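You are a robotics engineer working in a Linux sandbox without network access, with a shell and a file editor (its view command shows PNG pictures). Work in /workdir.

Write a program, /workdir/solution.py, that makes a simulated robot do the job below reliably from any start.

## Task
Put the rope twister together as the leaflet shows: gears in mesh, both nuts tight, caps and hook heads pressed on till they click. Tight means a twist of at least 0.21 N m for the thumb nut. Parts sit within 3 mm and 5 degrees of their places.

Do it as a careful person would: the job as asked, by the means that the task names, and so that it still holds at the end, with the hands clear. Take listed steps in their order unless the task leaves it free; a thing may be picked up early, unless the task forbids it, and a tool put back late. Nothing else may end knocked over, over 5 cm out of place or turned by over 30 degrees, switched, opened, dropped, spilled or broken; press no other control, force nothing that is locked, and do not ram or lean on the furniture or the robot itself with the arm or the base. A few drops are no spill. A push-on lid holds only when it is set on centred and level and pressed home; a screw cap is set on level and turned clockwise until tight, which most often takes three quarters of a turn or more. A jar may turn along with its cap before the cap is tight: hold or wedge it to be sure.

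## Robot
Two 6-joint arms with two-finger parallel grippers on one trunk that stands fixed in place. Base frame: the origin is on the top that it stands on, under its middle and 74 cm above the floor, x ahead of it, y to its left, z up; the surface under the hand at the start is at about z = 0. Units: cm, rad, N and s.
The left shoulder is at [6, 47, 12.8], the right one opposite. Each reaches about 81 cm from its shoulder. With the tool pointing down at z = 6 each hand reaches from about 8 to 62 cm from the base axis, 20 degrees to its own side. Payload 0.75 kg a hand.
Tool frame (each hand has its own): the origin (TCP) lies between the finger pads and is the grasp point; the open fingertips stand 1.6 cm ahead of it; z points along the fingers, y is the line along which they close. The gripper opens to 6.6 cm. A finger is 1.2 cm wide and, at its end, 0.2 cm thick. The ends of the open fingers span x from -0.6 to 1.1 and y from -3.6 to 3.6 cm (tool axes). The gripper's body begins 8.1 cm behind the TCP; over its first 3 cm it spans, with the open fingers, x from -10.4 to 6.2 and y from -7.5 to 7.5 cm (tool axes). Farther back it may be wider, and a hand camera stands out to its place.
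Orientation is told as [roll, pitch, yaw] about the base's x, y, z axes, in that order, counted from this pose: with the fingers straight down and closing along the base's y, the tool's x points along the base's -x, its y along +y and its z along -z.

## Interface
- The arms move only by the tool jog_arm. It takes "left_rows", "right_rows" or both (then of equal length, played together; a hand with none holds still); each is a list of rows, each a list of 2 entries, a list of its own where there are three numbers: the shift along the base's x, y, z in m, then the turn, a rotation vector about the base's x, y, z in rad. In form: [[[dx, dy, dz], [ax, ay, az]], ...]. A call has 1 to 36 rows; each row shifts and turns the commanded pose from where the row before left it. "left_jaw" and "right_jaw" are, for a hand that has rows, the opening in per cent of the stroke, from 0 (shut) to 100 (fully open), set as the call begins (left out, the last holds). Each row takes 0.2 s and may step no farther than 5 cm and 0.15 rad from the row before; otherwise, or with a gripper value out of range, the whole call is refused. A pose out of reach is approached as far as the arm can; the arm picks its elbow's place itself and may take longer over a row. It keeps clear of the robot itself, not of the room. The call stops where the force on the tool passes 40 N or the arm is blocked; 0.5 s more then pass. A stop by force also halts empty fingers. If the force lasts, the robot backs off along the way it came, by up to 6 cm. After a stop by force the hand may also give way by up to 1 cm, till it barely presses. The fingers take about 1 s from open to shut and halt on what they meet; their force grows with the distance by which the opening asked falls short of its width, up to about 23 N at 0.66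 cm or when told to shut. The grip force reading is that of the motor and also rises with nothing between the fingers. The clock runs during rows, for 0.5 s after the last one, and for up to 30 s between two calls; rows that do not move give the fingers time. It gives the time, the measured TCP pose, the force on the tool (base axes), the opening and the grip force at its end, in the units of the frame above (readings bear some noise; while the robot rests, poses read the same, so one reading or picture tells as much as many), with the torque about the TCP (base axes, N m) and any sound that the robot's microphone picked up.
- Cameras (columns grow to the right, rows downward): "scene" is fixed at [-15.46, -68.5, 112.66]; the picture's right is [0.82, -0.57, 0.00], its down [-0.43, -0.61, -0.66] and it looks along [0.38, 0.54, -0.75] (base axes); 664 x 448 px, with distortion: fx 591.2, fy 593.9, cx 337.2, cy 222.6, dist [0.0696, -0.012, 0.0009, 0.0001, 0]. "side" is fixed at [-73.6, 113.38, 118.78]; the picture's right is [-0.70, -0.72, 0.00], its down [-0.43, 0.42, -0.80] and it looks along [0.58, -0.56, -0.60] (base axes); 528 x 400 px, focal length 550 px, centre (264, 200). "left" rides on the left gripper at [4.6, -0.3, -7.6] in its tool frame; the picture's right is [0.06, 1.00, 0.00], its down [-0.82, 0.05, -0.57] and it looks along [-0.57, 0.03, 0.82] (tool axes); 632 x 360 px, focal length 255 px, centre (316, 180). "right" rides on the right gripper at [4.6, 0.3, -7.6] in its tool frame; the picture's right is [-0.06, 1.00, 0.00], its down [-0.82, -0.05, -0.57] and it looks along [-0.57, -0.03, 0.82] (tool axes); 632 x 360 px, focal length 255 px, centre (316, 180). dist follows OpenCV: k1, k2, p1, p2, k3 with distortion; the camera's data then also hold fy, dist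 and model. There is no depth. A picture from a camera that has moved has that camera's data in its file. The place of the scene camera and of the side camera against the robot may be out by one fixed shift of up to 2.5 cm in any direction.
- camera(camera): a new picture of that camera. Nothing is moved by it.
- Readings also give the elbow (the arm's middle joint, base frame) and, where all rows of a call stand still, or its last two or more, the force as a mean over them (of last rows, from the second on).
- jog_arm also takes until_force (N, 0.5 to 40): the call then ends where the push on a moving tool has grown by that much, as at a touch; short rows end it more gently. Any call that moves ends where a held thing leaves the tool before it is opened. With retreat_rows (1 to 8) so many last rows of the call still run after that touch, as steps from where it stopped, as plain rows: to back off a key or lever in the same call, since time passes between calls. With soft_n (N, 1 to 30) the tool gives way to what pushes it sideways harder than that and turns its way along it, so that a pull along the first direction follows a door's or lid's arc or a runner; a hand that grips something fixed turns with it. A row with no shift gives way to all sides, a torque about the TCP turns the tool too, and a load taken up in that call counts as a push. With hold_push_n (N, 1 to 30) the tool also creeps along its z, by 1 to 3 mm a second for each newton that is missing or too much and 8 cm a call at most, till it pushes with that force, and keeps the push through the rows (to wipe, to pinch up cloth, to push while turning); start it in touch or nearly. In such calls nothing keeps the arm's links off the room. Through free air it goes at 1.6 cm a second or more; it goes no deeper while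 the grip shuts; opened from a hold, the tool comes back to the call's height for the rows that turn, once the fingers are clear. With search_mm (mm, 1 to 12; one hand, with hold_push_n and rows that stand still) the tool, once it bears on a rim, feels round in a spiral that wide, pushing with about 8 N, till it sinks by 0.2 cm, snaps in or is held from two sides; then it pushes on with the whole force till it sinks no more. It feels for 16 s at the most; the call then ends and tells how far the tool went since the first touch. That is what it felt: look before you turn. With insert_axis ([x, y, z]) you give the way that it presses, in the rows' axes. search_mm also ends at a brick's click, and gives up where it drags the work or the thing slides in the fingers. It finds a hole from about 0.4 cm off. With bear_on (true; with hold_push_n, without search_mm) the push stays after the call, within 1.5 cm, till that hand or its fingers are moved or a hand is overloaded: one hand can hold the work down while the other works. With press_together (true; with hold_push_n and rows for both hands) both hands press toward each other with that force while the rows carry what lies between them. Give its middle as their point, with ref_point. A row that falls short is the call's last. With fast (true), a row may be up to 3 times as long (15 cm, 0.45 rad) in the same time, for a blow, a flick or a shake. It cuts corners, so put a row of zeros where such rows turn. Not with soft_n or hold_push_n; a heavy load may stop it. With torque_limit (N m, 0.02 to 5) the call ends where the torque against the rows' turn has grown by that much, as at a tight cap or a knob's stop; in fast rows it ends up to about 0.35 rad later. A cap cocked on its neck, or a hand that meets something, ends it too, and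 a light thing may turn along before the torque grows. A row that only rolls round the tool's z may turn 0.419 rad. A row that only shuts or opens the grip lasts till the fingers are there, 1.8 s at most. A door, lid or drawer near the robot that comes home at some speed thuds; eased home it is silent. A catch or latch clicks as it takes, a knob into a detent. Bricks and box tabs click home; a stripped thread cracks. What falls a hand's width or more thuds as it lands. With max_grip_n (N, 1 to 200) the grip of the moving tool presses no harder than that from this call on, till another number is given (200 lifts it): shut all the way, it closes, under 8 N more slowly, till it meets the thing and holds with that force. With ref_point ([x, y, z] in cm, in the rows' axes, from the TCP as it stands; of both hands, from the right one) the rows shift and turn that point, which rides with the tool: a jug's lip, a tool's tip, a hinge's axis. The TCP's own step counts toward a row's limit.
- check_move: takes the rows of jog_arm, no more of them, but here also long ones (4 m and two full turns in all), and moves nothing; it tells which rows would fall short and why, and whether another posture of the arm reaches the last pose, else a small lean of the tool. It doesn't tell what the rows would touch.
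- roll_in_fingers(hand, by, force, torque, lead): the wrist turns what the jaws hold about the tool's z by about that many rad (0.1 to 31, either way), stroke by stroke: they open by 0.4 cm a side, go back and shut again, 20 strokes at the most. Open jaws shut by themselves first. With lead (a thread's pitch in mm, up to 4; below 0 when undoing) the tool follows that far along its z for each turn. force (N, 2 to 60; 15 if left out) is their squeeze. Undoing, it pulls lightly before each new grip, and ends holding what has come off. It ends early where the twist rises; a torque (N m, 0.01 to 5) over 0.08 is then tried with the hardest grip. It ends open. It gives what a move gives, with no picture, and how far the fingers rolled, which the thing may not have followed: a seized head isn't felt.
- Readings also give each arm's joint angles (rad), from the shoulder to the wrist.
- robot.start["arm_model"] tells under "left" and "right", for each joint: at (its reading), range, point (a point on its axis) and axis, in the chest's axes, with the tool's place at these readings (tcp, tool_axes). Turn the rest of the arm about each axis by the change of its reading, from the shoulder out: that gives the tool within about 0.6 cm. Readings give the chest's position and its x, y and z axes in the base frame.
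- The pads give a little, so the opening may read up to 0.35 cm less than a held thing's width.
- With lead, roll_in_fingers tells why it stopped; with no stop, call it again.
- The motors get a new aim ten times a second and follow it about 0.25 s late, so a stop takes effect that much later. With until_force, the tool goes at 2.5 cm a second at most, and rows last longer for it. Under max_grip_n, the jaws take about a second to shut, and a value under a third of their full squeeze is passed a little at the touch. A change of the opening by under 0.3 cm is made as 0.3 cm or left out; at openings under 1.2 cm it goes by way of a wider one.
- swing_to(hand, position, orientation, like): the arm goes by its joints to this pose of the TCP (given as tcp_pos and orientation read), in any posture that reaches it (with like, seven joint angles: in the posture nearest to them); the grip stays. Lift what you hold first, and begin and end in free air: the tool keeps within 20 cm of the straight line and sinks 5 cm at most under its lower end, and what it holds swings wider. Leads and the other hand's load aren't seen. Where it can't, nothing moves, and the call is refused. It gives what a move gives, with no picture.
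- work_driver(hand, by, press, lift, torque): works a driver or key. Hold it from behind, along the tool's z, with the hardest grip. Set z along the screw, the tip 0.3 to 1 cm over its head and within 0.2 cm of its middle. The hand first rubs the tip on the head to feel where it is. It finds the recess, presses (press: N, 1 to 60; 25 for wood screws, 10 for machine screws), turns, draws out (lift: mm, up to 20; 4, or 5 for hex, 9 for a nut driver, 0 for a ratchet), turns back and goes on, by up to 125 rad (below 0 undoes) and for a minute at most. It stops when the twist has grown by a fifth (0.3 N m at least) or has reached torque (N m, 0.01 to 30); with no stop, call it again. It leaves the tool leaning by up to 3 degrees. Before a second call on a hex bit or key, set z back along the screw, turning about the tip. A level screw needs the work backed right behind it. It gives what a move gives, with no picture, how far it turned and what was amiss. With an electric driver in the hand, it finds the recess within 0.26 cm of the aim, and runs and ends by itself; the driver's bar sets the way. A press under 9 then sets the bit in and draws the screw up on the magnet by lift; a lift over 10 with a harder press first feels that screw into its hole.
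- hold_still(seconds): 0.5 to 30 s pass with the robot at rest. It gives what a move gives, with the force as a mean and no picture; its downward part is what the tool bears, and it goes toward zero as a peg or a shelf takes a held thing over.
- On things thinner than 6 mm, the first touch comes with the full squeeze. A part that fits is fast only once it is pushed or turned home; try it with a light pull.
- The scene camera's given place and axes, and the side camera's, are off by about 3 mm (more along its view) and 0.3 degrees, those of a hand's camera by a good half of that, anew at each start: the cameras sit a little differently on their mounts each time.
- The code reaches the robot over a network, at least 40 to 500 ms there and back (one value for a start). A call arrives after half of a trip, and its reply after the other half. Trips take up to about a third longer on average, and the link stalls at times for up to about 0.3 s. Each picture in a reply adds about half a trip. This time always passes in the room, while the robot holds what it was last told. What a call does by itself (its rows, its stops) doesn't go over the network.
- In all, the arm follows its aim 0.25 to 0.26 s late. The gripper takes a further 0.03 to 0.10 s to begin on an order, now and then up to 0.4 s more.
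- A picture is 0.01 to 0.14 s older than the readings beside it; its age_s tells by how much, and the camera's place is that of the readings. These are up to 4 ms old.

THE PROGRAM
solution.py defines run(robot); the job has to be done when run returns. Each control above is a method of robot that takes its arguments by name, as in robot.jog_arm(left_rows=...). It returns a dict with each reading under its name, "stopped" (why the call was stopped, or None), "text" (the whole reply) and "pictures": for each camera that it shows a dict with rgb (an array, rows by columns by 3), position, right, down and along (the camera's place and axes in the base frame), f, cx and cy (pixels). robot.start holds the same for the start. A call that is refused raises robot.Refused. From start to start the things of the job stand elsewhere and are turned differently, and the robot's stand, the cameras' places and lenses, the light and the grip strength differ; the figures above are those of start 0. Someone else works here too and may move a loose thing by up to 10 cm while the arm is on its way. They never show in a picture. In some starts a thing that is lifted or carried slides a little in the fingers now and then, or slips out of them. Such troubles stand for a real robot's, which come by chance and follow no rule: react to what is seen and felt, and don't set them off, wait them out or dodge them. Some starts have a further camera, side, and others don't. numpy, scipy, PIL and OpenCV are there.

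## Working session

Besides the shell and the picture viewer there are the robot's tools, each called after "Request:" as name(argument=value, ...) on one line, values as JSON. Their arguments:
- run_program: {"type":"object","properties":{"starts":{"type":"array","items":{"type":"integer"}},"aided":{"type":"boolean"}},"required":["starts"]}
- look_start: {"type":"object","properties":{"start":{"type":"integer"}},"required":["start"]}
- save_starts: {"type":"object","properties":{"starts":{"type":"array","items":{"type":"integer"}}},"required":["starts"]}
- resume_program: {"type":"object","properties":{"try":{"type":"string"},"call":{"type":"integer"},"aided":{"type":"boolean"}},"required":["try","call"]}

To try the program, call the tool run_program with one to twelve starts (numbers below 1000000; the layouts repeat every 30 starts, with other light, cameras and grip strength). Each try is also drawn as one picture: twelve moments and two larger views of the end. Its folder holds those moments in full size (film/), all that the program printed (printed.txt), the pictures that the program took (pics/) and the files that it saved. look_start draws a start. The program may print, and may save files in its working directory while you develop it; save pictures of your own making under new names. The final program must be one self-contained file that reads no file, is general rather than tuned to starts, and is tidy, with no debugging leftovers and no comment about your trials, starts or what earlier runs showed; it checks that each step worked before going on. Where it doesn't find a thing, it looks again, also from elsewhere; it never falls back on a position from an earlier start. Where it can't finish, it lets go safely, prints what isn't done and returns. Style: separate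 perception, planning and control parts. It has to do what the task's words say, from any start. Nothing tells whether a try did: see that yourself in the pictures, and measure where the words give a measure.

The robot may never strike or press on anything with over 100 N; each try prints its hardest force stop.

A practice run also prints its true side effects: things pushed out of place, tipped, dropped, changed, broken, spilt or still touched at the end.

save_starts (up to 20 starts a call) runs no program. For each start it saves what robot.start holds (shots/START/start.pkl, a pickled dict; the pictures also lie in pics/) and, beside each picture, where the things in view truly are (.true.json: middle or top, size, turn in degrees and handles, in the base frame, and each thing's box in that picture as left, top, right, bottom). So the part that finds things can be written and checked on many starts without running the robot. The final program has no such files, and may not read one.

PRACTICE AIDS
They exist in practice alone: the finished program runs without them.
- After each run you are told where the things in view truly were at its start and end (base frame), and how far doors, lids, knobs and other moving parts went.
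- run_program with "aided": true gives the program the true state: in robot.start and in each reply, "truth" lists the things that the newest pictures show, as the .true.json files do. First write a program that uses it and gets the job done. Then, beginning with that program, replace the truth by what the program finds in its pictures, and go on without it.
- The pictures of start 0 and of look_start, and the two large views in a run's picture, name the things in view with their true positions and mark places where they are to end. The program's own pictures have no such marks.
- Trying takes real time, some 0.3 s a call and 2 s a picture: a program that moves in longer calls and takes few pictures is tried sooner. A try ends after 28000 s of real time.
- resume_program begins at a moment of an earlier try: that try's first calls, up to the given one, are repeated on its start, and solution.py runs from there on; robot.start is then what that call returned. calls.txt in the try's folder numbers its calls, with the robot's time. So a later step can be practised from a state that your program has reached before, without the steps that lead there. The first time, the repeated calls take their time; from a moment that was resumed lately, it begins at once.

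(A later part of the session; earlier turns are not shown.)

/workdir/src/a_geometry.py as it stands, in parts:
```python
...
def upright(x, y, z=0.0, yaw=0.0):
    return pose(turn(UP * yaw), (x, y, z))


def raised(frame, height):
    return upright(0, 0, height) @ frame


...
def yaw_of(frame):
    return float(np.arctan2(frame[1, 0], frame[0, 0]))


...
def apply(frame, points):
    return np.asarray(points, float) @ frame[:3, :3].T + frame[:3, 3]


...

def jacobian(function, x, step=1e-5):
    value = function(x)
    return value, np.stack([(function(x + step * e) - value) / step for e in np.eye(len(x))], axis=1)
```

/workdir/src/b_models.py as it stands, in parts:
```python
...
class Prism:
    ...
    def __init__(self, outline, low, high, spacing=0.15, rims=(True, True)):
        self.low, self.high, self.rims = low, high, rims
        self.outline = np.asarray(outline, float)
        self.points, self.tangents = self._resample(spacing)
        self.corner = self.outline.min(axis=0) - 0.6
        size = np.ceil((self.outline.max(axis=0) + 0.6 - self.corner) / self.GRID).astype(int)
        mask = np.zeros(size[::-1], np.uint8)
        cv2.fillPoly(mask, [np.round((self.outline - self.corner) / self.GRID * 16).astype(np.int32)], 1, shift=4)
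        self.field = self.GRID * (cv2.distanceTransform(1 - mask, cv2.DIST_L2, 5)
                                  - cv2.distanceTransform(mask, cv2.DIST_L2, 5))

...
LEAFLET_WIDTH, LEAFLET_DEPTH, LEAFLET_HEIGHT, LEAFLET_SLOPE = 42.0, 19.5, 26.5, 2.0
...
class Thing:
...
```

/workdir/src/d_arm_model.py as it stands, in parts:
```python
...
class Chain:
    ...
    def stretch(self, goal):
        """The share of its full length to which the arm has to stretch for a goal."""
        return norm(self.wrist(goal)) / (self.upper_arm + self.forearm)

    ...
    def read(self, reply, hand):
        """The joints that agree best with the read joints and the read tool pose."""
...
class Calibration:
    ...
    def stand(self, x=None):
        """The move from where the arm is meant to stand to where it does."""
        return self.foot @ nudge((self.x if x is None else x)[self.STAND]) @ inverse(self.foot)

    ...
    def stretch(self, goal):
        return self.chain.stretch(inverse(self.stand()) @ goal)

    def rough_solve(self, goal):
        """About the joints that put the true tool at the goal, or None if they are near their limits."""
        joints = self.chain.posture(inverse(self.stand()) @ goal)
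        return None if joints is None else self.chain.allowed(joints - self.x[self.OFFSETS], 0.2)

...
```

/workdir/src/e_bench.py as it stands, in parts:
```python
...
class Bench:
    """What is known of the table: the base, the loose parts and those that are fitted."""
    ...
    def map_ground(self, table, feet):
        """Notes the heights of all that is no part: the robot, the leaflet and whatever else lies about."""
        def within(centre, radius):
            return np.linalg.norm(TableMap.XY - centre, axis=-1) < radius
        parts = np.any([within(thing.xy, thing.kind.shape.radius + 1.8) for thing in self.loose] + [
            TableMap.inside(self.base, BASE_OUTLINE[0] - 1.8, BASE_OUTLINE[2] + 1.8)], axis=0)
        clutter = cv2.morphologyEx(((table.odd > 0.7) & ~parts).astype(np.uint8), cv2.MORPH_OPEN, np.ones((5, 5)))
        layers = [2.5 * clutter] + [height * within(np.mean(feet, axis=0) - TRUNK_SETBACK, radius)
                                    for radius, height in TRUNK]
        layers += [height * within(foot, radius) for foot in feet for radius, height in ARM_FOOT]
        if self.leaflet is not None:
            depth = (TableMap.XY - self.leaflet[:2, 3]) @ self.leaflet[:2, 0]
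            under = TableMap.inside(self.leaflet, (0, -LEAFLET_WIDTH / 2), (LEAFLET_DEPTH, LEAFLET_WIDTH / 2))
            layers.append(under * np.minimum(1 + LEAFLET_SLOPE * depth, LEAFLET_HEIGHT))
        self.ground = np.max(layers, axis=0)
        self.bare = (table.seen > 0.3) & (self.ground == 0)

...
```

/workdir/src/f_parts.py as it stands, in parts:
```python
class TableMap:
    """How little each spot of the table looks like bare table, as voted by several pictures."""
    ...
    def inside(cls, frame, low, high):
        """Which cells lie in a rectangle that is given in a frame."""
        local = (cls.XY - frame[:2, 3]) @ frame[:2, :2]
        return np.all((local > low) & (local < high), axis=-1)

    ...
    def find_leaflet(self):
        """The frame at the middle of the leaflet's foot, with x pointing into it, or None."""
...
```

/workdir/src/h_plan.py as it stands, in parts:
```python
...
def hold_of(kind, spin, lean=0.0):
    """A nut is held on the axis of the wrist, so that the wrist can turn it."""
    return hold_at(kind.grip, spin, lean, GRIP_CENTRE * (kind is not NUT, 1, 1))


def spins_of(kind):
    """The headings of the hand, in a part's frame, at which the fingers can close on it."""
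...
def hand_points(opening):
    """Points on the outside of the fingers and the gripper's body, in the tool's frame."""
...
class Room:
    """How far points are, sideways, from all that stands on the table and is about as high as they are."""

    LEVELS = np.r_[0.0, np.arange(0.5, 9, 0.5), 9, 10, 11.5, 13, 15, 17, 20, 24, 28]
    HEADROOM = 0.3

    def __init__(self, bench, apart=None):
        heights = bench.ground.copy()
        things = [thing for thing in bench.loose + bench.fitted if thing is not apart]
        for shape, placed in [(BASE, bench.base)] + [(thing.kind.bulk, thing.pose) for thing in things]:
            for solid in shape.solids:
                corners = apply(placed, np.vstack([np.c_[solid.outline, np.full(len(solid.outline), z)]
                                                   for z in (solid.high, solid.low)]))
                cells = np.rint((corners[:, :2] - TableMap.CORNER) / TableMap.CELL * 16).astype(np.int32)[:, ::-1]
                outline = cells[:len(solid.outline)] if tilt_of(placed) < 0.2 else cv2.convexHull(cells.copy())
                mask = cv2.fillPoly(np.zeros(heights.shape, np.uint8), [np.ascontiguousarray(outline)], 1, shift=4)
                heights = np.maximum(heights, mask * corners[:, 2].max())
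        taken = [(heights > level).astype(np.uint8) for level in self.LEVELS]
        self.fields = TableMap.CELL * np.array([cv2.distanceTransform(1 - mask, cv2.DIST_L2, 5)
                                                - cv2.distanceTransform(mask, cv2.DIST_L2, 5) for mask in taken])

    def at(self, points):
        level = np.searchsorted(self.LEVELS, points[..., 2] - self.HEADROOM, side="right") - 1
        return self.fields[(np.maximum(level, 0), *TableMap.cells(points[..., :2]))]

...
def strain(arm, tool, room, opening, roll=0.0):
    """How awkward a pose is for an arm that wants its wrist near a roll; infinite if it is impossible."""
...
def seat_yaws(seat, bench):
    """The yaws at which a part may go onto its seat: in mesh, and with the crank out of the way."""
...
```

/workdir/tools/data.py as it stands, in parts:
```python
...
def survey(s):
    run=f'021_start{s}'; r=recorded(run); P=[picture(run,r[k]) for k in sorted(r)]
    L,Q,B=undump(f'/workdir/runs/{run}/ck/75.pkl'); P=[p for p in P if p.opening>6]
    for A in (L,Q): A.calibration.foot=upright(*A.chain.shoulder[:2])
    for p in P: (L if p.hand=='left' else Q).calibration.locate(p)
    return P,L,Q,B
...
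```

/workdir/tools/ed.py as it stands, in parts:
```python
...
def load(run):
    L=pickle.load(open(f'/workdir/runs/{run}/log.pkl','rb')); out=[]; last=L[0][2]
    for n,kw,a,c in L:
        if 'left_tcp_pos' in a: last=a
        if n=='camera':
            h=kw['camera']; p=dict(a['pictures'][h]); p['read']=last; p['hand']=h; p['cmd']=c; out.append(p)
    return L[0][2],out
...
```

```bash
cd /workdir; cat solution.py tools/exp.py tools/harness.py tools/core.py tools/data.py tools/truth.py tools/last.sh tools/mont.py
```

```text
import sys; sys.path.insert(0,'/workdir/tools')
from exp import *
BASE_VIEWS = {"left": [(25,.45,2.2,0),(22,.1,1.5,.2),(21,0,.7,-.25),(19,0,.6,0),(25,-.2,0,0),(21,.3,-.3,.3),(19,0,-.6,0),(22,0,-1.3,0),(24,.4,-2,-.2)],
   "right": [(32,.3,0,0),(26,.5,.4,.2),(28,.8,1.6,0),(22,.7,0,0),(26,.6,-.9,-.2),(27,.9,-2.2,0)]}
TABLE_VIEWS={'left':[((16,10),34,.4,-2.6),((10,29),32,0,-2.6),((24,44),34,.1,-2.6),((42,40),34,.35,-2.6),((38,42),32,-.2,0),((20,22),32,-.2,0),((46,16),34,.3,0)],
   'right':[((14,-8),34,.4,-2.6),((30,-12),34,.4,-2.6),((42,-6),34,.7,-2.6),((50,-17),34,.6,-2.6),((56,-14),34,.3,0),((60,-3),36,.5,0),((34,-12),32,0,0)]}
def main(R):
    L,Q,B=Arm(R,'left'),Arm(R,'right'),Bench()
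    Q.travel([hand_pose([30,-36,24],0.4)])
    for A,p,h in ((L,[24,24,22],-.9),(Q,[24,-12,22],1.)):
        A.travel([hand_pose(p,h)],opening=1.2); P=[A.look()]
        for o in (3,6.6): A.grip(o); P.append(A.look())
        R.say('mount',A.calibration.learn_mount(P),A.calibration.x[24:36])
        if A is L:
            A.travel([viewpoint(A,np.array([33,13,0]),32,.6,2.6)]); R.say('base',B.find_base(A.calibration,A.look()),fmt(B.base))
        c=apply(B.base,[2,0,0])
        for v in BASE_VIEWS[A.hand]:
            try: A.travel([viewpoint(A,c,*v)])
            except Trouble as e: R.say(e); continue
            p=A.look(); b=p.pose; R.say('sight',B.sight_base(A.calibration,p),difference(p.pose,b)*[10,10,10,1e3,1e3,1e3])
        for t,*v in TABLE_VIEWS[A.hand]:
            A.travel([viewpoint(A,np.r_[t,0],*v)]); p=A.look(); b=p.pose; R.say('table',B.sight_base(A.calibration,p),difference(p.pose,b)*[10,10,10,1e3,1e3,1e3])
        A.travel([hand_pose([30,-36,22],0.4) if A.hand=='right' else hand_pose([28,40,22],-.2)])
    checkpoint((L,Q,B),R)
def run(robot): guarded(main,robot)
from harness import *
TRUE={'centre gear':'centre gear','small gear':'small gear','crank gear':'crank gear','spacer':'plate spacer','horseshoe plate':'horseshoe plate','thumb nut':'thumb nut','axle cap':'axle cap','hook head':'hook head'}
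def fmt(T): return '[%.2f %.2f %.2f] yaw %.1f tilt %.1f'%(*T[:3,3],np.degrees(yaw_of(T)),np.degrees(tilt_of(T)))
class X:
    def __init__(s,R,L,Q,B): s.R,s.L,s.Q,s.B=R,L,Q,B; s.held=None
    def up(s,A,z=11):
        T=A.tool
        if T[2,3]<z-1: A.rise(z-T[2,3],2)
    def pick(s,A,kind,xy,spins=None,lean=0,dx=0):
        R,B=s.R,s.B; s.up(A); head=bearing(A.chain.shoulder,xy)
        A.travel([hand_pose([*(np.array(xy)-polar(2,head)),11],head,lean)],opening=6.6); p=A.look(); B.sight_base(A.calibration,p)
        f,T=search_standing(kind,p,upright(*xy),3,yaw_trials(kind)); R.say('found',kind.name,fmt(T),'%.2f'%f.support)
        if spins is None: spin=head-yaw_of(T)
        else: spin=min(spins,key=lambda a:abs(wrap(yaw_of(T)+a-head)))
        G=grip_pose(kind,spin,lean)@upright(dx,0)
        h=(4.1 if kind is HOOK else 3.4 if kind is CRANK_GEAR else kind.shape.height)-kind.grip[2]+1.0
        A.travel([raised(T@G,h+2.5)],opening=kind.width+2); A.run_in(raised(T@G,h+.7)); p1=A.look(); B.sight_base(A.calibration,p1)
        f,T=search_standing(kind,p1,upright(*T[:2,3],0,yaw_of(T)),.6,[0]); R.say('near',fmt(T),'%.2f'%f.support)
        A.settle(raised(T@G,h),0.12); A.sink((A.tool[2,3]-(T@G)[2,3])-.05,.6); R.say('miss',difference(T@G,A.tool)); p2=A.look()
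        f,T2=fit_pose(kind,[p1,p2],T,(.3,.3,.2,.003,.003,.1),(3,2,1.5,1.5)); R.say('both',fmt(T2),'%.2f'%f.support); snap(p2,[(kind.shape,T2)],'s%d.png'%R.n)
        t0=A.tool; A.grip(0); s.inhand=inverse(A.tool)@T2; R.say('moved by grip',difference(A.tool,t0)); s.held=Thing(kind,T2); s.G=G
        s.up(A,12); s.check(A,A.look(),(.2,.2,.12,.02,.02,.06))
    def check(s,A,p,spread=(.1,.1,.05,.015,.015,.04)):
        k=s.held.kind; T0=A.tool@s.inhand
        f,T=fit_pose(k,[p],T0,spread,(8,5,3,2,1.5,1.5)); s.inhand=inverse(A.tool)@T
        s.R.say('in hand',difference(T,T0),'%.2f'%f.support,'tool frame',s.inhand[:3,3],'tilt',turn_vector(s.inhand[:3,:3]@turn(UP*-yaw_of(s.inhand@pose(FINGERS_DOWN,0*UP))*-1)@FINGERS_DOWN)); snap(p,[(k.shape,T),(BASE,s.B.base)],'s%d.png'%s.R.n)
    def hover(s,A,target,top,tol=.07):
        R,B=s.R,s.B; k=s.held.kind
        def goal(h): return raised(target,top+h)@inverse(s.inhand)
        A.travel([raised(goal(0),max(12-goal(0)[2,3],3.5))]); A.run_in(goal(1.6))
        for i in range(5):
            p=A.look(); b=p.pose; ok=B.sight_base(A.calibration,p,[(k.shape,inverse(A.calibration.mount())@s.inhand)]); R.say('sight',ok,difference(p.pose,b)*[10,10,10,1e3,1e3,1e3])
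            if i==0: s.check(A,p)
            e=difference(A.tool@s.inhand,raised(target,top+.5)); R.say('err mm',e*[10,10,10,1e3,1e3,1e3])
            if i and norm(e[:2])<tol: break
            A.run_in(goal(.5))
        return goal
    def err(s,A,target): e=difference(A.tool@s.inhand,target); s.R.say('   at mm',e*[10,10,10,1e3,1e3,1e3]); return e
    def release(s,A,target):
        k=s.held.kind; A.grip(k.width+.7); t0=A.tool; A.rise(6); s.R.say('rise',difference(A.tool,t0)); p=A.look(); s.B.sight_base(A.calibration,p,[(k.shape,inverse(p.pose)@target)])
        f,T=fit_pose(k,[p],target,(.1,.1,.3,.02,.02,.1),(5,3,2,1.5,1.5)); s.R.say('placed',fmt(inverse(s.B.base)@T),'%.2f'%f.support); snap(p,[(k.shape,T),(BASE,s.B.base)],'s%d.png'%s.R.n)
        s.B.fitted.append(Thing(k,upright(*target[:3,3],yaw_of(T)))); s.held=None
    def spin(s): return yaw_of(s.G@pose(FINGERS_DOWN,0*UP))
    def setdown(s,A,xy):
        k=s.held.kind; T=upright(*xy,0,bearing(A.chain.shoulder,xy)-s.spin()); g=T@inverse(s.inhand)
        A.travel([raised(g,8)]); A.run_in(raised(g,2)); A.sink((A.tool@s.inhand)[2,3]+.3); s.err(A,T); A.grip(k.width+1.5); A.rise(6); s.held=None
    def park(s,A):
        s.up(A,14); A.travel([hand_pose([30,-36,22],0.4) if A.hand=='right' else hand_pose([28,40,22],-.2)])
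    def seat(s,xy,z,heading): return s.B.base@upright(*xy,z,heading-s.spin())
def resume(run,n,fn):
    def go(robot):
        def main(R):
            o=undump(f'/workdir/runs/{run}/ck/{n}.pkl',R); x=o if isinstance(o,X) else X(R,*o); fn(x)
        guarded(main,robot,n)
    return go
import core, pickle, io, os, time, traceback, re, glob, json
from core import *
class Logged:
    def __init__(s,robot,first=0):
        s.r=robot; s.start=robot.start; s.Refused=robot.Refused; s.n=first; s.f=open('log.txt','w',buffering=1); s.truth=robot.start.get('truth'); s.t0=time.time(); s.pics=[]
    def say(s,*a): print(*a,file=s.f)
    def __getattr__(s,name):
        fn=getattr(s.r,name)
        def call(**kw):
            s.n+=1
            try: a=fn(**kw)
            except s.Refused as e: s.say('#',s.n,name,'REFUSED',e); raise
            if a.get('truth'): s.truth=a['truth']
            s.last=a
            if name=='camera': return a
            h=kw.get('hand') or ('left' if 'left_rows' in kw else 'right' if 'right_rows' in kw else 'left')
            o={k:(round(v,2) if isinstance(v,float) else v) for k,v in kw.items() if not k.endswith('rows') and k!='hand'}
            extra=' | '.join(l for l in a['text'].split('\n') if l.strip() and not re.match(r'(left_|right_|t:|chest)',l) and 'joints allow' not in l)
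            if name=='check_move': s.say('#',s.n,'check',extra[:300]); return a
            rows=kw.get(h+'_rows',[])
            s.say('#',s.n,'t%.0f'%a['t'],name[:4],h[0],len(rows),np.round(100*np.sum([r[0] for r in rows],0),2) if rows else '',o or '','->',a[h+'_tcp_pos'],'F',a[h+'_force'],'op',a[h+'_opening'],a['stopped'] or '',extra[:400])
            return a
        return call
NAMED={k.name:k for k in KINDS}
def dump(obj,path,R):
    class P(pickle.Pickler):
        def persistent_id(s,o):
            if o is R: return 'robot'
            if isinstance(o,Kind): return o.name
    P(open(path,'wb')).dump(obj)
def undump(path,R=None):
    class U(pickle.Unpickler):
        def persistent_load(s,p): return R if p=='robot' else NAMED[p]
    return U(open(path,'rb')).load()
def checkpoint(obj,R,tag=''):
    os.makedirs('ck',exist_ok=True); dump(obj,'ck/%d.pkl'%R.n,R); R.say('== checkpoint',R.n,tag,'real %.0f cpu %.0f'%(time.time()-R.t0,time.process_time()))
def record_pictures(R):
    look=Arm.look; loc=Calibration.locate
    def look2(s):
        p=look(s); p.n=R.n; p.hand=s.hand; R.pics.append(dict(n=R.n,hand=s.hand,opening=p.opening,joints=p.joints,pose=p.pose,lens=p.lens,mount=s.calibration.mount())); p.rec=R.pics[-1]; return p
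    def loc2(s,p):
        loc(s,p)
        if hasattr(p,'rec'): p.rec.update(pose=p.pose,lens=p.lens,mount=s.mount())
    Arm.look=look2; Calibration.locate=loc2
def guarded(fn,robot,first=0):
    cv2.setNumThreads(1)
    R=Logged(robot,first); record_pictures(R)
    try: fn(R)
    except Exception: R.say(traceback.format_exc()); print(traceback.format_exc()[-300:])
    finally: pickle.dump(R.pics,open('pics.pkl','wb')); R.say('real %.0f cpu %.0f'%(time.time()-R.t0,time.process_time()))
def recorded(run):
    out={}
    L=pickle.load(open(f'/workdir/runs/{run}/pics.pkl','rb'))
    F=sorted([f for f in glob.glob(f'/workdir/runs/{run}/pics/*.png') if 'left' in f or 'right' in f],key=lambda f:int(f.split('/')[-1].split('_')[0]))
    for r,f in zip(L,F[len(F)-len(L):]): r['file']=f; out[r['n']]=r
    return out
def picture(run,r):
    if isinstance(r,int): r=recorded(run)[r]
    f=r['file']
    p=Picture(dict(rgb=cv2.imread(f)[...,::-1].copy(),f=255.,cx=316,cy=180,right=[1,0,0],down=[0,1,0],along=[0,0,1],position=[0,0,0]),r['opening'])
    p.pose,p.lens,p.joints,p.n,p.hand,p.mount=r['pose'],r['lens'],r['joints'],r['n'],r['hand'],r['mount']; p.cover_fingers(r['mount']); return p
def dots(im,p,S,T,col=(255,0,0),blockers=(),s=1):
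    for u in visible_edges(p,S,inverse(p.pose)@T,blockers)[1]: cv2.circle(im,tuple(np.rint(((u+.5)*s-.5)*16).astype(int)),10,col,-1,cv2.LINE_AA,4)
def snap(p,items,name,s=2):
    im=cv2.resize(np.ascontiguousarray(p.rgb[...,::-1]),None,fx=s,fy=s,interpolation=cv2.INTER_CUBIC)
    for (S,T),c in zip(items,[(255,0,0),(0,0,255),(0,255,0),(255,0,255)]*9): dots(im,p,S,T,c,s=s)
    cv2.imwrite(name,im)
import os; os.environ["OPENBLAS_NUM_THREADS"]="1"
import glob,pickle,sys
import numpy as np
np.set_printoptions(precision=3,suppress=True,linewidth=200)
for _f in sorted(glob.glob('/workdir/src/[a-z]_*.py')): exec(compile(open(_f).read(),_f,'exec'),globals())
from mont import mont
from ed import load,draw
from harness import *
from truth import things,PARTS
TK={'centre gear':CENTRE_GEAR,'small gear':SMALL_GEAR,'crank gear':CRANK_GEAR,'plate spacer':SPACER,'horseshoe plate':HORSESHOE,'thumb nut':NUT,'axle cap':CAP,'hook head':HOOK}
STARTS=(1,2,3,5,11,14,17,26,28)
def survey(s):
    run=f'021_start{s}'; r=recorded(run); P=[picture(run,r[k]) for k in sorted(r)]
    L,Q,B=undump(f'/workdir/runs/{run}/ck/75.pkl'); P=[p for p in P if p.opening>6]
    for A in (L,Q): A.calibration.foot=upright(*A.chain.shoulder[:2])
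    for p in P: (L if p.hand=='left' else Q).calibration.locate(p)
    return P,L,Q,B
def origin(t):
    a=np.radians(t['yaw']); off={'crank gear':-.35,'horseshoe plate':-.95}.get(t['name'],0)
    return upright(*(np.array(t['centre'][:2])+polar(off,a)),0,a)
import json,glob,numpy as np
def things(s):
    out={}
    for f in glob.glob(f'/workdir/shots/{s%30}/pics/*.true.json'):
        for t in json.load(open(f))['things']: out[(t['name'],tuple(t['centre']))]=t
    return list(out.values())
PARTS=('centre gear','small gear','crank gear','plate spacer','horseshoe plate','thumb nut','axle cap','hook head')
#!/bin/bash
cd /workdir; d=$(ls -d runs/* | tail -1); echo $d; sed -E 's/ +/ /g; s/jog_ //; s/stops so far.*//' $d/log.txt | cut -c1-${1:-260}
import sys, cv2, numpy as np
def mont(ims, cols):
    h=max(i.shape[0] for i in ims); w=max(i.shape[1] for i in ims)
    rows=(len(ims)+cols-1)//cols
    out=np.zeros((rows*h,cols*w,3),np.uint8)
    for k,i in enumerate(ims):
        if i.ndim==2: i=cv2.cvtColor(i,cv2.COLOR_GRAY2BGR)
        out[(k//cols)*h:(k//cols)*h+i.shape[0],(k%cols)*w:(k%cols)*w+i.shape[1]]=i
    return out
if __name__=='__main__':
    out=sys.argv[1]; cols=int(sys.argv[2]); s=float(sys.argv[3])
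    ims=[]
    for f in sys.argv[4:]:
        i=cv2.imread(f)
        if s!=1: i=cv2.resize(i,None,fx=s,fy=s,interpolation=cv2.INTER_CUBIC if s>1 else cv2.INTER_AREA)
        cv2.putText(i,f[-28:],(3,12),0,0.4,(0,255,255),1)
        ims.append(i)
    cv2.imwrite(out,mont(ims,cols))
```

```bash
cd /workdir/tools; cat > dbg.py <<'E'
from data import *
found=pickle.load(open('/workdir/tmp/found.pkl','rb'))
s=1
P,L,Q,B0=survey(s); B=Bench(); B.base=B0.base
M=TableMap(P,B.base); B.leaflet=M.find_leaflet(); B.loose=[]
B.map_ground(M,[apply(L.calibration.stand(),L.chain.shoulder)[:2],apply(Q.calibration.stand(),Q.chain.shoulder)[:2]])
print(B.base[:3,3],yaw_of(B.base))
for seat in SEATS:
    room=Room(B); best=[]
    for spin in spins_of(seat.kind):
        hold=hold_of(seat.kind,spin)
        centre = apply(B.base, [*seat.place, seat.home])
        for yaw in seat_yaws(seat,B):
            T=upright(*centre,yaw); tool=T@hold
            pts=apply(tool,hand_points(round(seat.kind.width+RELEASE_MARGIN,1))); r=room.at(pts)
            best.append((strain(L,tool,room,seat.kind.width+RELEASE_MARGIN),-r.min(),pts[r.argmin()].round(2),L.calibration.rough_solve(tool) is None,L.calibration.stretch(raised(tool,6)),T))
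    best.sort(key=lambda b:b[:2]); print(seat.kind.name,best[0][:5],sum(np.isfinite(b[0]) for b in best),len(best))
    B.fitted.append(Thing(seat.kind,best[0][5]))
E
python3 dbg.py
```

```text
[35.647 19.697  1.8  ] -1.5974986955764499
centre gear (np.float64(0.0370891875952938), np.float32(-1.2492249), array([34.25, 18.81,  3.35]), False, 0.7220180272173295) 504 576
small gear (np.float64(0.005370318476719727), np.float32(-2.7992249), array([40.6 , 18.99,  5.13]), False, 0.8002453934660876) 176 192
small gear (np.float64(0.0009048232082031047), np.float32(-1.75), array([35.38, 22.79,  5.13]), False, 0.6726170466703942) 168 192
small gear (np.float64(0.0007450844746087863), np.float32(-1.949225), array([33.2 , 17.54,  5.13]), False, 0.7072673887210776) 168 192
crank gear (np.float64(0.1622807292575407), np.float32(-1.09845), array([34.06, 13.52,  3.35]), False, 0.796325697006653) 12 12
spacer (inf, np.float32(4.25), array([39.72, 23.46,  2.1 ]), False, 0.7324108867163709) 0 576
spacer (inf, np.float32(4.25), array([31.71, 21.14,  2.1 ]), False, 0.6374058583113047) 0 576
horseshoe plate (np.float64(0.264554933842967), np.float32(-1.0), array([35.79, 22.09,  4.98]), False, 0.6705665347209164) 2 2
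thumb nut (np.float64(2.7629968420134707), np.float32(-0.25), array([39.1 , 20.78,  4.55]), False, 0.7522411147000669) 14 240
thumb nut (np.float64(2.8351647426530184), np.float32(-0.25), array([32.6 , 21.28,  4.55]), False, 0.6532041350939386) 12 240
axle cap (np.float64(2.802507962638003), np.float32(-0.25), array([34.37, 19.2 ,  5.65]), False, 0.7378980074982544) 48 576
axle cap (inf, np.float32(0.25), array([36.3 , 11.92,  5.65]), False, 0.8084582410921584) 0 576
hook head (np.float64(0.6413823607280346), np.float32(-0.799225), array([40.68, 18.22,  5.  ]), False, 0.8098029320722622) 504 576
hook head (np.float64(0.7817973016013154), np.float32(-0.75), array([35.91, 23.43,  5.  ]), False, 0.6837010490956527) 528 576
hook head (np.float64(0.6508472596297441), np.float32(-0.799225), array([31.68, 18.46,  5.  ]), False, 0.7178410851792021) 528 576
```

View /workdir/start0/pics/000_scene.png

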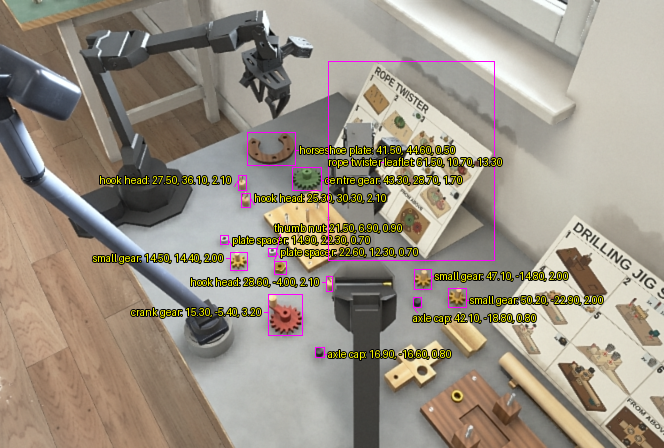

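```bash
cd /workdir; python3 - <<'E'
import re
p='src/h_plan.py'; s=open(p).read()
s=s.replace('''    LEVELS = np.r_[0.0, np.arange(0.5, 9, 0.5), 9, 10, 11.5, 13, 15, 17, 20, 24, 28]
    HEADROOM = 0.3
''','''    HEADROOM = 0.2
''')
s=s.replace("heights = np.maximum(heights, mask * corners[:, 2].max())\n        taken = [(heights > level).astype(np.uint8) for level in self.LEVELS]",
"heights = np.maximum(heights, mask * round(corners[:, 2].max(), 1))\n        self.levels = np.unique(heights)\n        taken = [(heights > level).astype(np.uint8) for level in self.levels]")
s=s.replace("np.searchsorted(self.LEVELS, points","np.searchsorted(self.levels, points")
s=s.replace("""        self.fields = TableMap.CELL * np.array([cv2.distanceTransform(1 - mask, cv2.DIST_L2, 5)
                                                - cv2.distanceTransform(mask, cv2.DIST_L2, 5) for mask in taken])""","""        self.fields = np.array([np.clip(TableMap.CELL * signed_distance(mask), -9, 9) for mask in taken])""")
open(p,'w').write(s)
p='src/e_bench.py'; s=open(p).read()
s=s.replace("under * np.minimum(1 + LEAFLET_SLOPE * depth, LEAFLET_HEIGHT)","under * np.minimum(2 * np.ceil(LEAFLET_SLOPE * depth / 2), LEAFLET_HEIGHT)")
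open(p,'w').write(s)
p='src/b_models.py'; s=open(p).read()
s=s.replace("""        self.field = self.GRID * (cv2.distanceTransform(1 - mask, cv2.DIST_L2, 5)
                                  - cv2.distanceTransform(mask, cv2.DIST_L2, 5))""","""        self.field = self.GRID * signed_distance(mask)""")
open(p,'w').write(s)
p='src/a_geometry.py'; s=open(p).read()
s=s.replace('''def jacobian(''','''def signed_distance(mask):
    """How many cells each cell is from the edge of a mask, negative inside."""
    return cv2.distanceTransform(1 - mask, cv2.DIST_L2, 5) - cv2.distanceTransform(mask, cv2.DIST_L2, 5)


def jacobian(''')
open(p,'w').write(s)
E
cd tools; python3 dbg.py | cut -c1-150; time python3 plan0.py
```

```text
[35.647 19.697  1.8  ] -1.5974986955764499
centre gear (np.float64(0.0370891875952938), np.float32(-1.2492249), array([34.25, 18.81,  3.35]), False, 0.7220180272173295) 504 576
small gear (np.float64(0.005370318476719727), np.float32(-2.7992249), array([40.6 , 18.99,  5.13]), False, 0.8002453934660876) 176 192
small gear (np.float64(0.0009048232082031047), np.float32(-1.75), array([35.38, 22.79,  5.13]), False, 0.6726170466703942) 168 192
small gear (np.float64(0.0007450844746087863), np.float32(-1.949225), array([33.2 , 17.54,  5.13]), False, 0.7072673887210776) 168 192
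crank gear (np.float64(0.1622807292575407), np.float32(-1.09845), array([34.06, 13.52,  3.35]), False, 0.796325697006653) 12 12
spacer (np.float64(0.8276381283451685), np.float32(-0.75), array([40.25, 20.72,  2.1 ]), False, 0.7376548773735208) 192 576
spacer (np.float64(0.6452569112470146), np.float32(-0.799225), array([31.2 , 20.89,  2.93]), False, 0.6386453262836541) 144 576
horseshoe plate (np.float64(0.264554933842967), np.float32(-1.0), array([35.79, 22.09,  4.98]), False, 0.6705665347209164) 2 2
thumb nut (np.float64(0.0026775991149308193), np.float32(-1.34845), array([38.02, 20.93,  5.38]), False, 0.7522411147000669) 218 240
thumb nut (np.float64(0.00037528574138146576), np.float32(-1.4), array([30.03, 21.08,  4.55]), False, 0.6532041350939386) 218 240
axle cap (np.float64(0.27125823085890466), np.float32(-1.0), array([34.37, 19.8 ,  5.65]), False, 0.7378980074982544) 504 576
axle cap (np.float64(0.6823173556253906), np.float32(-0.799225), array([34.25, 13.33,  5.65]), False, 0.8117056785612027) 312 576
hook head (np.float64(0.6413823607280346), np.float32(-0.799225), array([40.68, 18.22,  5.  ]), False, 0.8098029320722622) 504 576
hook head (np.float64(0.7817973016013154), np.float32(-0.75), array([35.91, 23.43,  5.  ]), False, 0.6837010490956527) 528 576
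hook head (np.float64(0.6508472596297441), np.float32(-0.799225), array([31.68, 18.46,  5.  ]), False, 0.7178410851792021) 528 576
1 3s sma l0.35 [45  0]>[29  2] 2.0 | sma r0.20 [ 32 -12]>[29  2] 1.8 | axl:0.8 | hoo:0.6
2 4s sma r0.20 [ 26 -19]>[20  5] 1.8 | sma r0.20 [ 40 -20]>[20  5] 1.9 | cra r0.35 [25 -9]>[18  8] 2.0 | thu r0.00 [ 47 -15]>[18  1] 1.8 | axl r0.00 [34 -7]>[21  0] 1.5 | hoo r0.20 [45 -5]>[21  4] 1.8
3 3s sma r0.00 [ 28 -11]>[27  0] 1.6 | thu r0.00 [ 19 -17]>[23  0] 1.6 | axl r0.50 [53 -7]>[30  3] 2.2 | hoo:1.7 | hoo r0.00 [39 -9]>[23  0] 1.6
5 3s sma r0.00 [ 39 -14]>[20  1] 1.7 | sma r0.00 [ 51 -19]>[20  1] 1.9 | cra r0.00 [ 19 -12]>[18  1] 1.8 | thu r0.00 [38 -4]>[21  0] 1.6
11 4s sma r0.00 [ 20 -12]>[10  2] 1.8 | sma r0.00 [ 46 -13]>[22 -3] 2.0 | sma r0.00 [ 32 -22]>[10  2] 2.0 | spa l0.20 [ 7 33]>[19 24] 2.2 | thu r0.35 [47 -6]>[20  7] 2.1 | axl r0.00 [ 46 -18]>[21  0] 1.8 | axl r0.50 [ 58 -15]>[21  6] 2.4
14 4s sma r0.00 [ 28 -16]>[18  0] 1.7 | sma r0.00 [42 -9]>[18  1] 1.7 | cra r0.75 [10 -5]>[16  1] 3.5 | spa l0.35 [16 43]>[22 31] 3.7 | thu r0.00 [33 -6]>[19  1] 1.6 | thu r0.20 [ 52 -14]>[21  4] 2.0 | hoo r0.20 [40 -3]>[26  1] 1.7
17 3s sma r0.20 [42 -3]>[21  4] 1.8 | sma r0.00 [ 47 -18]>[20  1] 1.9 | thu r0.00 [ 34 -22]>[23  0] 1.7 | hoo r0.00 [ 36 -11]>[23  0] 1.6
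26 3s sma r0.20 [ 48 -11]>[20  5] 2.0 | thu r0.00 [ 38 -13]>[23  0] 1.6 | thu r0.00 [ 30 -18]>[23  0] 1.6 | axl r0.35 [34  3]>[21  7] 3.4 | axl r0.00 [39 -3]>[23  0] 1.5
28 4s sma r0.00 [ 37 -18]>[20  0] 1.7 | cra r0.00 [ 27 -21]>[18 -1] 1.8 | thu r0.20 [43 -3]>[21  2] 1.8 | thu r0.00 [ 38 -10]>[21  0] 1.6 | axl r0.00 [ 30 -12]>[21  0] 1.5 | axl r0.00 [ 48 -22]>[21  0] 1.8
real	0m45.233s
user	0m45.746s
sys	0m0.436s
```

```bash
cd /workdir; ls runs | tr '\n' ' '; ls runs/017_start0 runs/018_start0 | head -30; for r in 016 017 018 019 020; do echo "== $r"; ls runs/${r}_start0/*.py 2>/dev/null; done; sed -E 's/ +/ /g; s/jog_ //; s/stops so far.*//' runs/017_start0/log.txt | cut -c1-200 | head -70
```

```text
003_start0 004_start0 005_start0 006_start1 006_start4 006_start9 007_start9 008_start0 009_start0 010_start0 011_start0 012_start0 013_start0 014_start0 015_start0 016_start0 017_start0 018_start0 019_start0 020_start0 021_start1 021_start11 021_start14 021_start17 021_start2 021_start22 021_start26 021_start28 021_start3 021_start5 runs/017_start0:
calls.txt
ck
film
film.png
log.txt
pics
pics.pkl
printed.txt
s352.png
s365.png
s396.png
solution.py

runs/018_start0:
calls.txt
ck
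film
film.png
log.txt
pics
pics.pkl
printed.txt
s405.png
solution.py
== 016
runs/016_start0/solution.py
== 017
runs/017_start0/solution.py
== 018
runs/018_start0/solution.py
== 019
runs/019_start0/solution.py
== 020
runs/020_start0/solution.py
# 348 t565 l 3 [-0.01 0.01 -1. ] -> [38.86, 17.11, 6.84] F [1.7, -0.5, 10.5] op 2.81 
 at mm [-0.114 0.318 6.88 -2.114 1.176 -0.327]
# 349 t567 l 6 [-0.02 0.01 0. ] {'torque_limit': 0.12} -> [38.73, 17.27, 6.78] F [-6.9, 7.4, 3.3] op 2.81 
 J6 -2.796 M [-0.07, -0.17, 0.05] G 22.9 [-0.11 0.049 2.567]
# 350 t568 l 1 [0. 0. 0.] {'left_jaw': 56.06} -> [38.66, 17.25, 6.35] F [-5.7, 5.7, -0.7] op 3.71 
# 351 t572 l 13 [ 0.01 0.01 -0. ] -> [38.56, 17.24, 6.27] F [-7.2, 5.6, -1.8] op 3.71 
 J6 2.219 M [-0.1, -0.16, -0.03] G 0.2 [-0.255 0.005 2.088]
# 353 t573 l 1 [0. 0. 0.] {'left_jaw': 0.0} -> [38.84, 17.26, 6.33] F [-4.0, 5.6, 0.4] op 2.74 
# 354 t577 l 13 [-0.01 -0.01 0. ] {'torque_limit': 0.12} -> [38.81, 17.26, 6.15] F [-3.7, 4.3, -0.3] op 2.74 
 J6 -2.794 M [-0.12, -0.25, 0.09] G 23.5 [-0.029 0.041 1.937]
# 355 t578 l 1 [0. 0. 0.] {'left_jaw': 56.06} -> [38.7, 17.2, 6.17] F [-5.4, 4.8, -0.8] op 3.74 
# 356 t581 l 13 [ 0.01 0.01 -0. ] -> [38.49, 17.13, 6.29] F [-7.5, 6.2, -0.9] op 3.74 
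 J6 2.217 M [-0.06, -0.14, 0.01] G 0.1 [-0.332 -0.103 2.089]
# 357 t582 l 1 [0. 0. 0.] {'left_jaw': 0.0} -> [38.86, 17.3, 6.28] F [-2.8, 3.8, -0.4] op 2.74 
# 358 t586 l 13 [-0.01 -0.01 0. ] {'torque_limit': 0.12} -> [38.77, 17.26, 6.11] F [-1.9, 3.7, -1.5] op 2.74 
 J6 -2.797 M [-0.11, -0.25, 0.04] G 22.7 [-0.063 0.051 1.902]
# 359 t587 l 1 [0. 0. 0.] {'left_jaw': 56.06} -> [38.65, 17.24, 6.15] F [-5.8, 4.6, -1.3] op 3.72 
# 360 t590 l 13 [ 0.01 0.01 -0. ] -> [38.49, 16.97, 6.21] F [-5.0, 4.0, -0.9] op 3.72 
 J6 2.222 M [-0.11, -0.05, 0.03] G 0.1 [-0.316 -0.263 2.018]
# 361 t591 l 1 [0. 0. 0.] {'left_jaw': 0.0} -> [38.84, 17.17, 6.3] F [-2.9, 3.3, -0.9] op 2.79 
# 362 t596 l 13 [-0.01 -0.01 0. ] {'torque_limit': 0.12} -> [38.9, 17.22, 6.07] F [-2.5, 3.2, -1.3] op 2.74 
 J6 -2.79 M [-0.12, -0.27, -0.03] G 23.0 [0.057 0.008 1.868]
# 363 t596 l 1 [0. 0. 0.] {'left_jaw': 56.06} -> [38.75, 17.22, 6.09] F [-1.2, 1.6, 0.0] op 3.74 
# 364 t600 l 13 [ 0.01 0.01 -0. ] -> [38.37, 16.75, 6.26] F [-3.5, 3.8, 0.4] op 3.74 
 J6 2.213 M [-0.16, -0.08, 0.04] G 0.1 [-0.431 -0.49 2.064]
# 366 t601 l 1 [0. 0. 0.] {'left_jaw': 0.0} -> [38.85, 17.13, 6.25] F [-0.9, 1.5, 0.5] op 2.81 
# 367 t605 l 13 [-0.01 -0.01 0. ] {'torque_limit': 0.12} -> [38.71, 17.29, 6.05] F [-2.2, 4.6, 1.0] op 2.74 
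 J6 -2.794 M [-0.17, -0.13, 0.08] G 23.4 [-0.125 0.067 1.846]
# 368 t606 l 1 [0. 0. 0.] {'left_jaw': 56.06} -> [38.55, 17.31, 6.07] F [-5.8, 5.3, -0.8] op 3.75 
# 369 t610 l 13 [ 0.01 0.01 -0. ] -> [38.52, 17.15, 6.27] F [-7.3, 5.6, -0.5] op 3.75 
 J6 2.222 M [-0.11, -0.08, -0.03] G 0.0 [-0.299 -0.079 2.075]
# 370 t611 l 1 [0. 0. 0.] {'left_jaw': 0.0} -> [38.84, 17.28, 6.3] F [-4.4, 5.7, -0.9] op 2.77 
# 371 t614 l 13 [-0.01 -0.01 0. ] {'torque_limit': 0.12} -> [38.78, 17.25, 6.11] F [-4.6, 4.9, 0.1] op 2.74 
 J6 -2.796 M [-0.14, -0.27, 0.05] G 22.2 [-0.056 0.034 1.902]
# 372 t615 l 1 [0. 0. 0.] {'left_jaw': 56.06} -> [38.68, 17.27, 6.13] F [-1.7, 1.9, 0.0] op 3.74 
# 373 t618 l 13 [ 0.01 0.01 -0. ] -> [38.41, 17.1, 6.21] F [-6.8, 6.2, -1.0] op 3.74 
 J6 2.218 M [-0.18, -0.09, 0.06] G 0.1 [-0.405 -0.127 2.013]
# 374 t619 l 1 [0. 0. 0.] {'left_jaw': 0.0} -> [38.87, 17.35, 6.24] F [-2.6, 3.5, 0.4] op 2.79 
# 375 t623 l 13 [-0.01 -0.01 0. ] {'torque_limit': 0.12} -> [38.64, 17.29, 6.08] F [-4.1, 4.5, -0.4] op 2.74 
 J6 -2.793 M [-0.06, -0.17, 0.09] G 23.4 [-0.197 0.074 1.869]
# 376 t624 l 1 [0. 0. 0.] {'left_jaw': 56.06} -> [38.61, 17.23, 6.07] F [-1.8, 1.8, -0.4] op 3.75 
# 377 t628 l 13 [ 0.01 0.01 -0. ] -> [38.46, 17.1, 6.23] F [-6.8, 5.7, -1.3] op 3.75 
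 J6 2.218 M [-0.11, -0.17, -0.04] G 0.1 [-0.352 -0.131 2.032]
# 378 t629 l 1 [0. 0. 0.] {'left_jaw': 0.0} -> [38.85, 17.23, 6.29] F [-1.7, 3.9, 1.2] op 2.81 
# 379 t633 l 13 [-0.01 -0.01 0. ] {'torque_limit': 0.12} -> [38.68, 17.26, 6.12] F [-5.0, 6.6, -0.7] op 2.76 
 J6 -2.796 M [-0.23, -0.18, 0.07] G 22.6 [-0.142 0.036 1.911]
# 380 t634 l 1 [0. 0. 0.] {'left_jaw': 56.06} -> [38.64, 17.21, 6.12] F [-0.3, 2.4, -1.0] op 3.75 
# 381 t637 l 13 [ 0.01 0.01 -0. ] -> [38.43, 17.05, 6.24] F [-6.5, 6.0, -1.9] op 3.77 
 J6 2.218 M [-0.2, -0.14, 0.01] G 0.4 [-0.382 -0.181 2.045]
# 382 t638 l 1 [0. 0. 0.] {'left_jaw': 0.0} -> [38.85, 17.32, 6.23] F [-2.7, 4.7, 0.7] op 2.76 
# 383 t642 l 13 [-0.01 -0.01 0. ] {'torque_limit': 0.12} -> [38.7, 17.27, 6.12] F [-3.4, 4.7, 0.3] op 2.74 
 J6 -2.796 M [-0.18, -0.21, 0.05] G 22.9 [-0.137 0.055 1.909]
# 384 t643 l 1 [0. 0. 0.] {'left_jaw': 56.06} -> [38.63, 17.3, 6.24] F [-6.8, 6.2, -1.4] op 3.75 
# 385 t646 l 13 [ 0.01 0.01 -0. ] -> [36.48, 15.88, 6.04] F [1.9, 0.1, 1.5] op 3.91 stopped in row 13 (left hand): the arm was blocked (hand on something outside); the commanded pose is now the measur
 J6 1.99 M [-0.04, -0.12, -0.15] G 3.2 [-2.28 -1.399 1.814]
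# 386 t648 l 1 [0. 0. 0.] {'left_jaw': 0.0} -> [36.3, 15.93, 5.99] F [0.0, -0.1, 0.1] op 0.0 
== checkpoint 386 real 99 cpu 1
# 387 t649 l 3 [ 0. 0. -0.] -> [36.33, 15.91, 5.99] F [1.8, -2.6, 1.1] op 0.0 
 J6 1.965 M [0.18, 0.14, -0.03] G 17.7 [-2.43 -1.368 1.766]
# 388 t650 l 3 [ 0. 0. -0.] -> [36.35, 15.85, 5.98] F [2.8, -3.5, 1.0] op 0.0 
 J6 1.916 M [0.16, 0.12, -0.03] G 18.1 [-2.413 -1.427 1.758]
# 389 t651 l 3 [ 0. 0. -0.] -> [36.3, 15.89, 5.99] F [-0.1, 0.5, 0.1] op 0.0 
 J6 1.879 M [0.17, 0.09, -0.02] G 18.1 [-2.472 -1.386 1.767]
# 390 t653 l 3 [ 0. 0. -0.] -> [36.32, 15.9, 5.99] F [-0.7, 0.3, 0.7] op 0.0 
 J6 1.841 M [0.16, 0.07, -0.02] G 18.2 [-2.449 -1.374 1.77 ]
# 391 t654 l 3 [ 0. 0. -0.] -> [36.3, 15.85, 6.0] F [-1.7, -0.4, 0.1] op 0.0 
 J6 1.794 M [0.12, 0.1, -0.02] G 18.4 [-2.467 -1.426 1.775]
# 392 t655 l 3 [ 0. 0. -0.] -> [36.25, 15.89, 6.05] F [-6.5, 5.3, -1.3] op 0.0 
 J6 1.754 M [-0.09, -0.19, -0.01] G 17.8 [-2.512 -1.393 1.826]
# 393 t656 l 1 [0. 0. 0.] {'left_jaw': 56.06} -> [36.31, 15.88, 6.08] F [-0.8, 0.1, 2.7] op 3.68 
```

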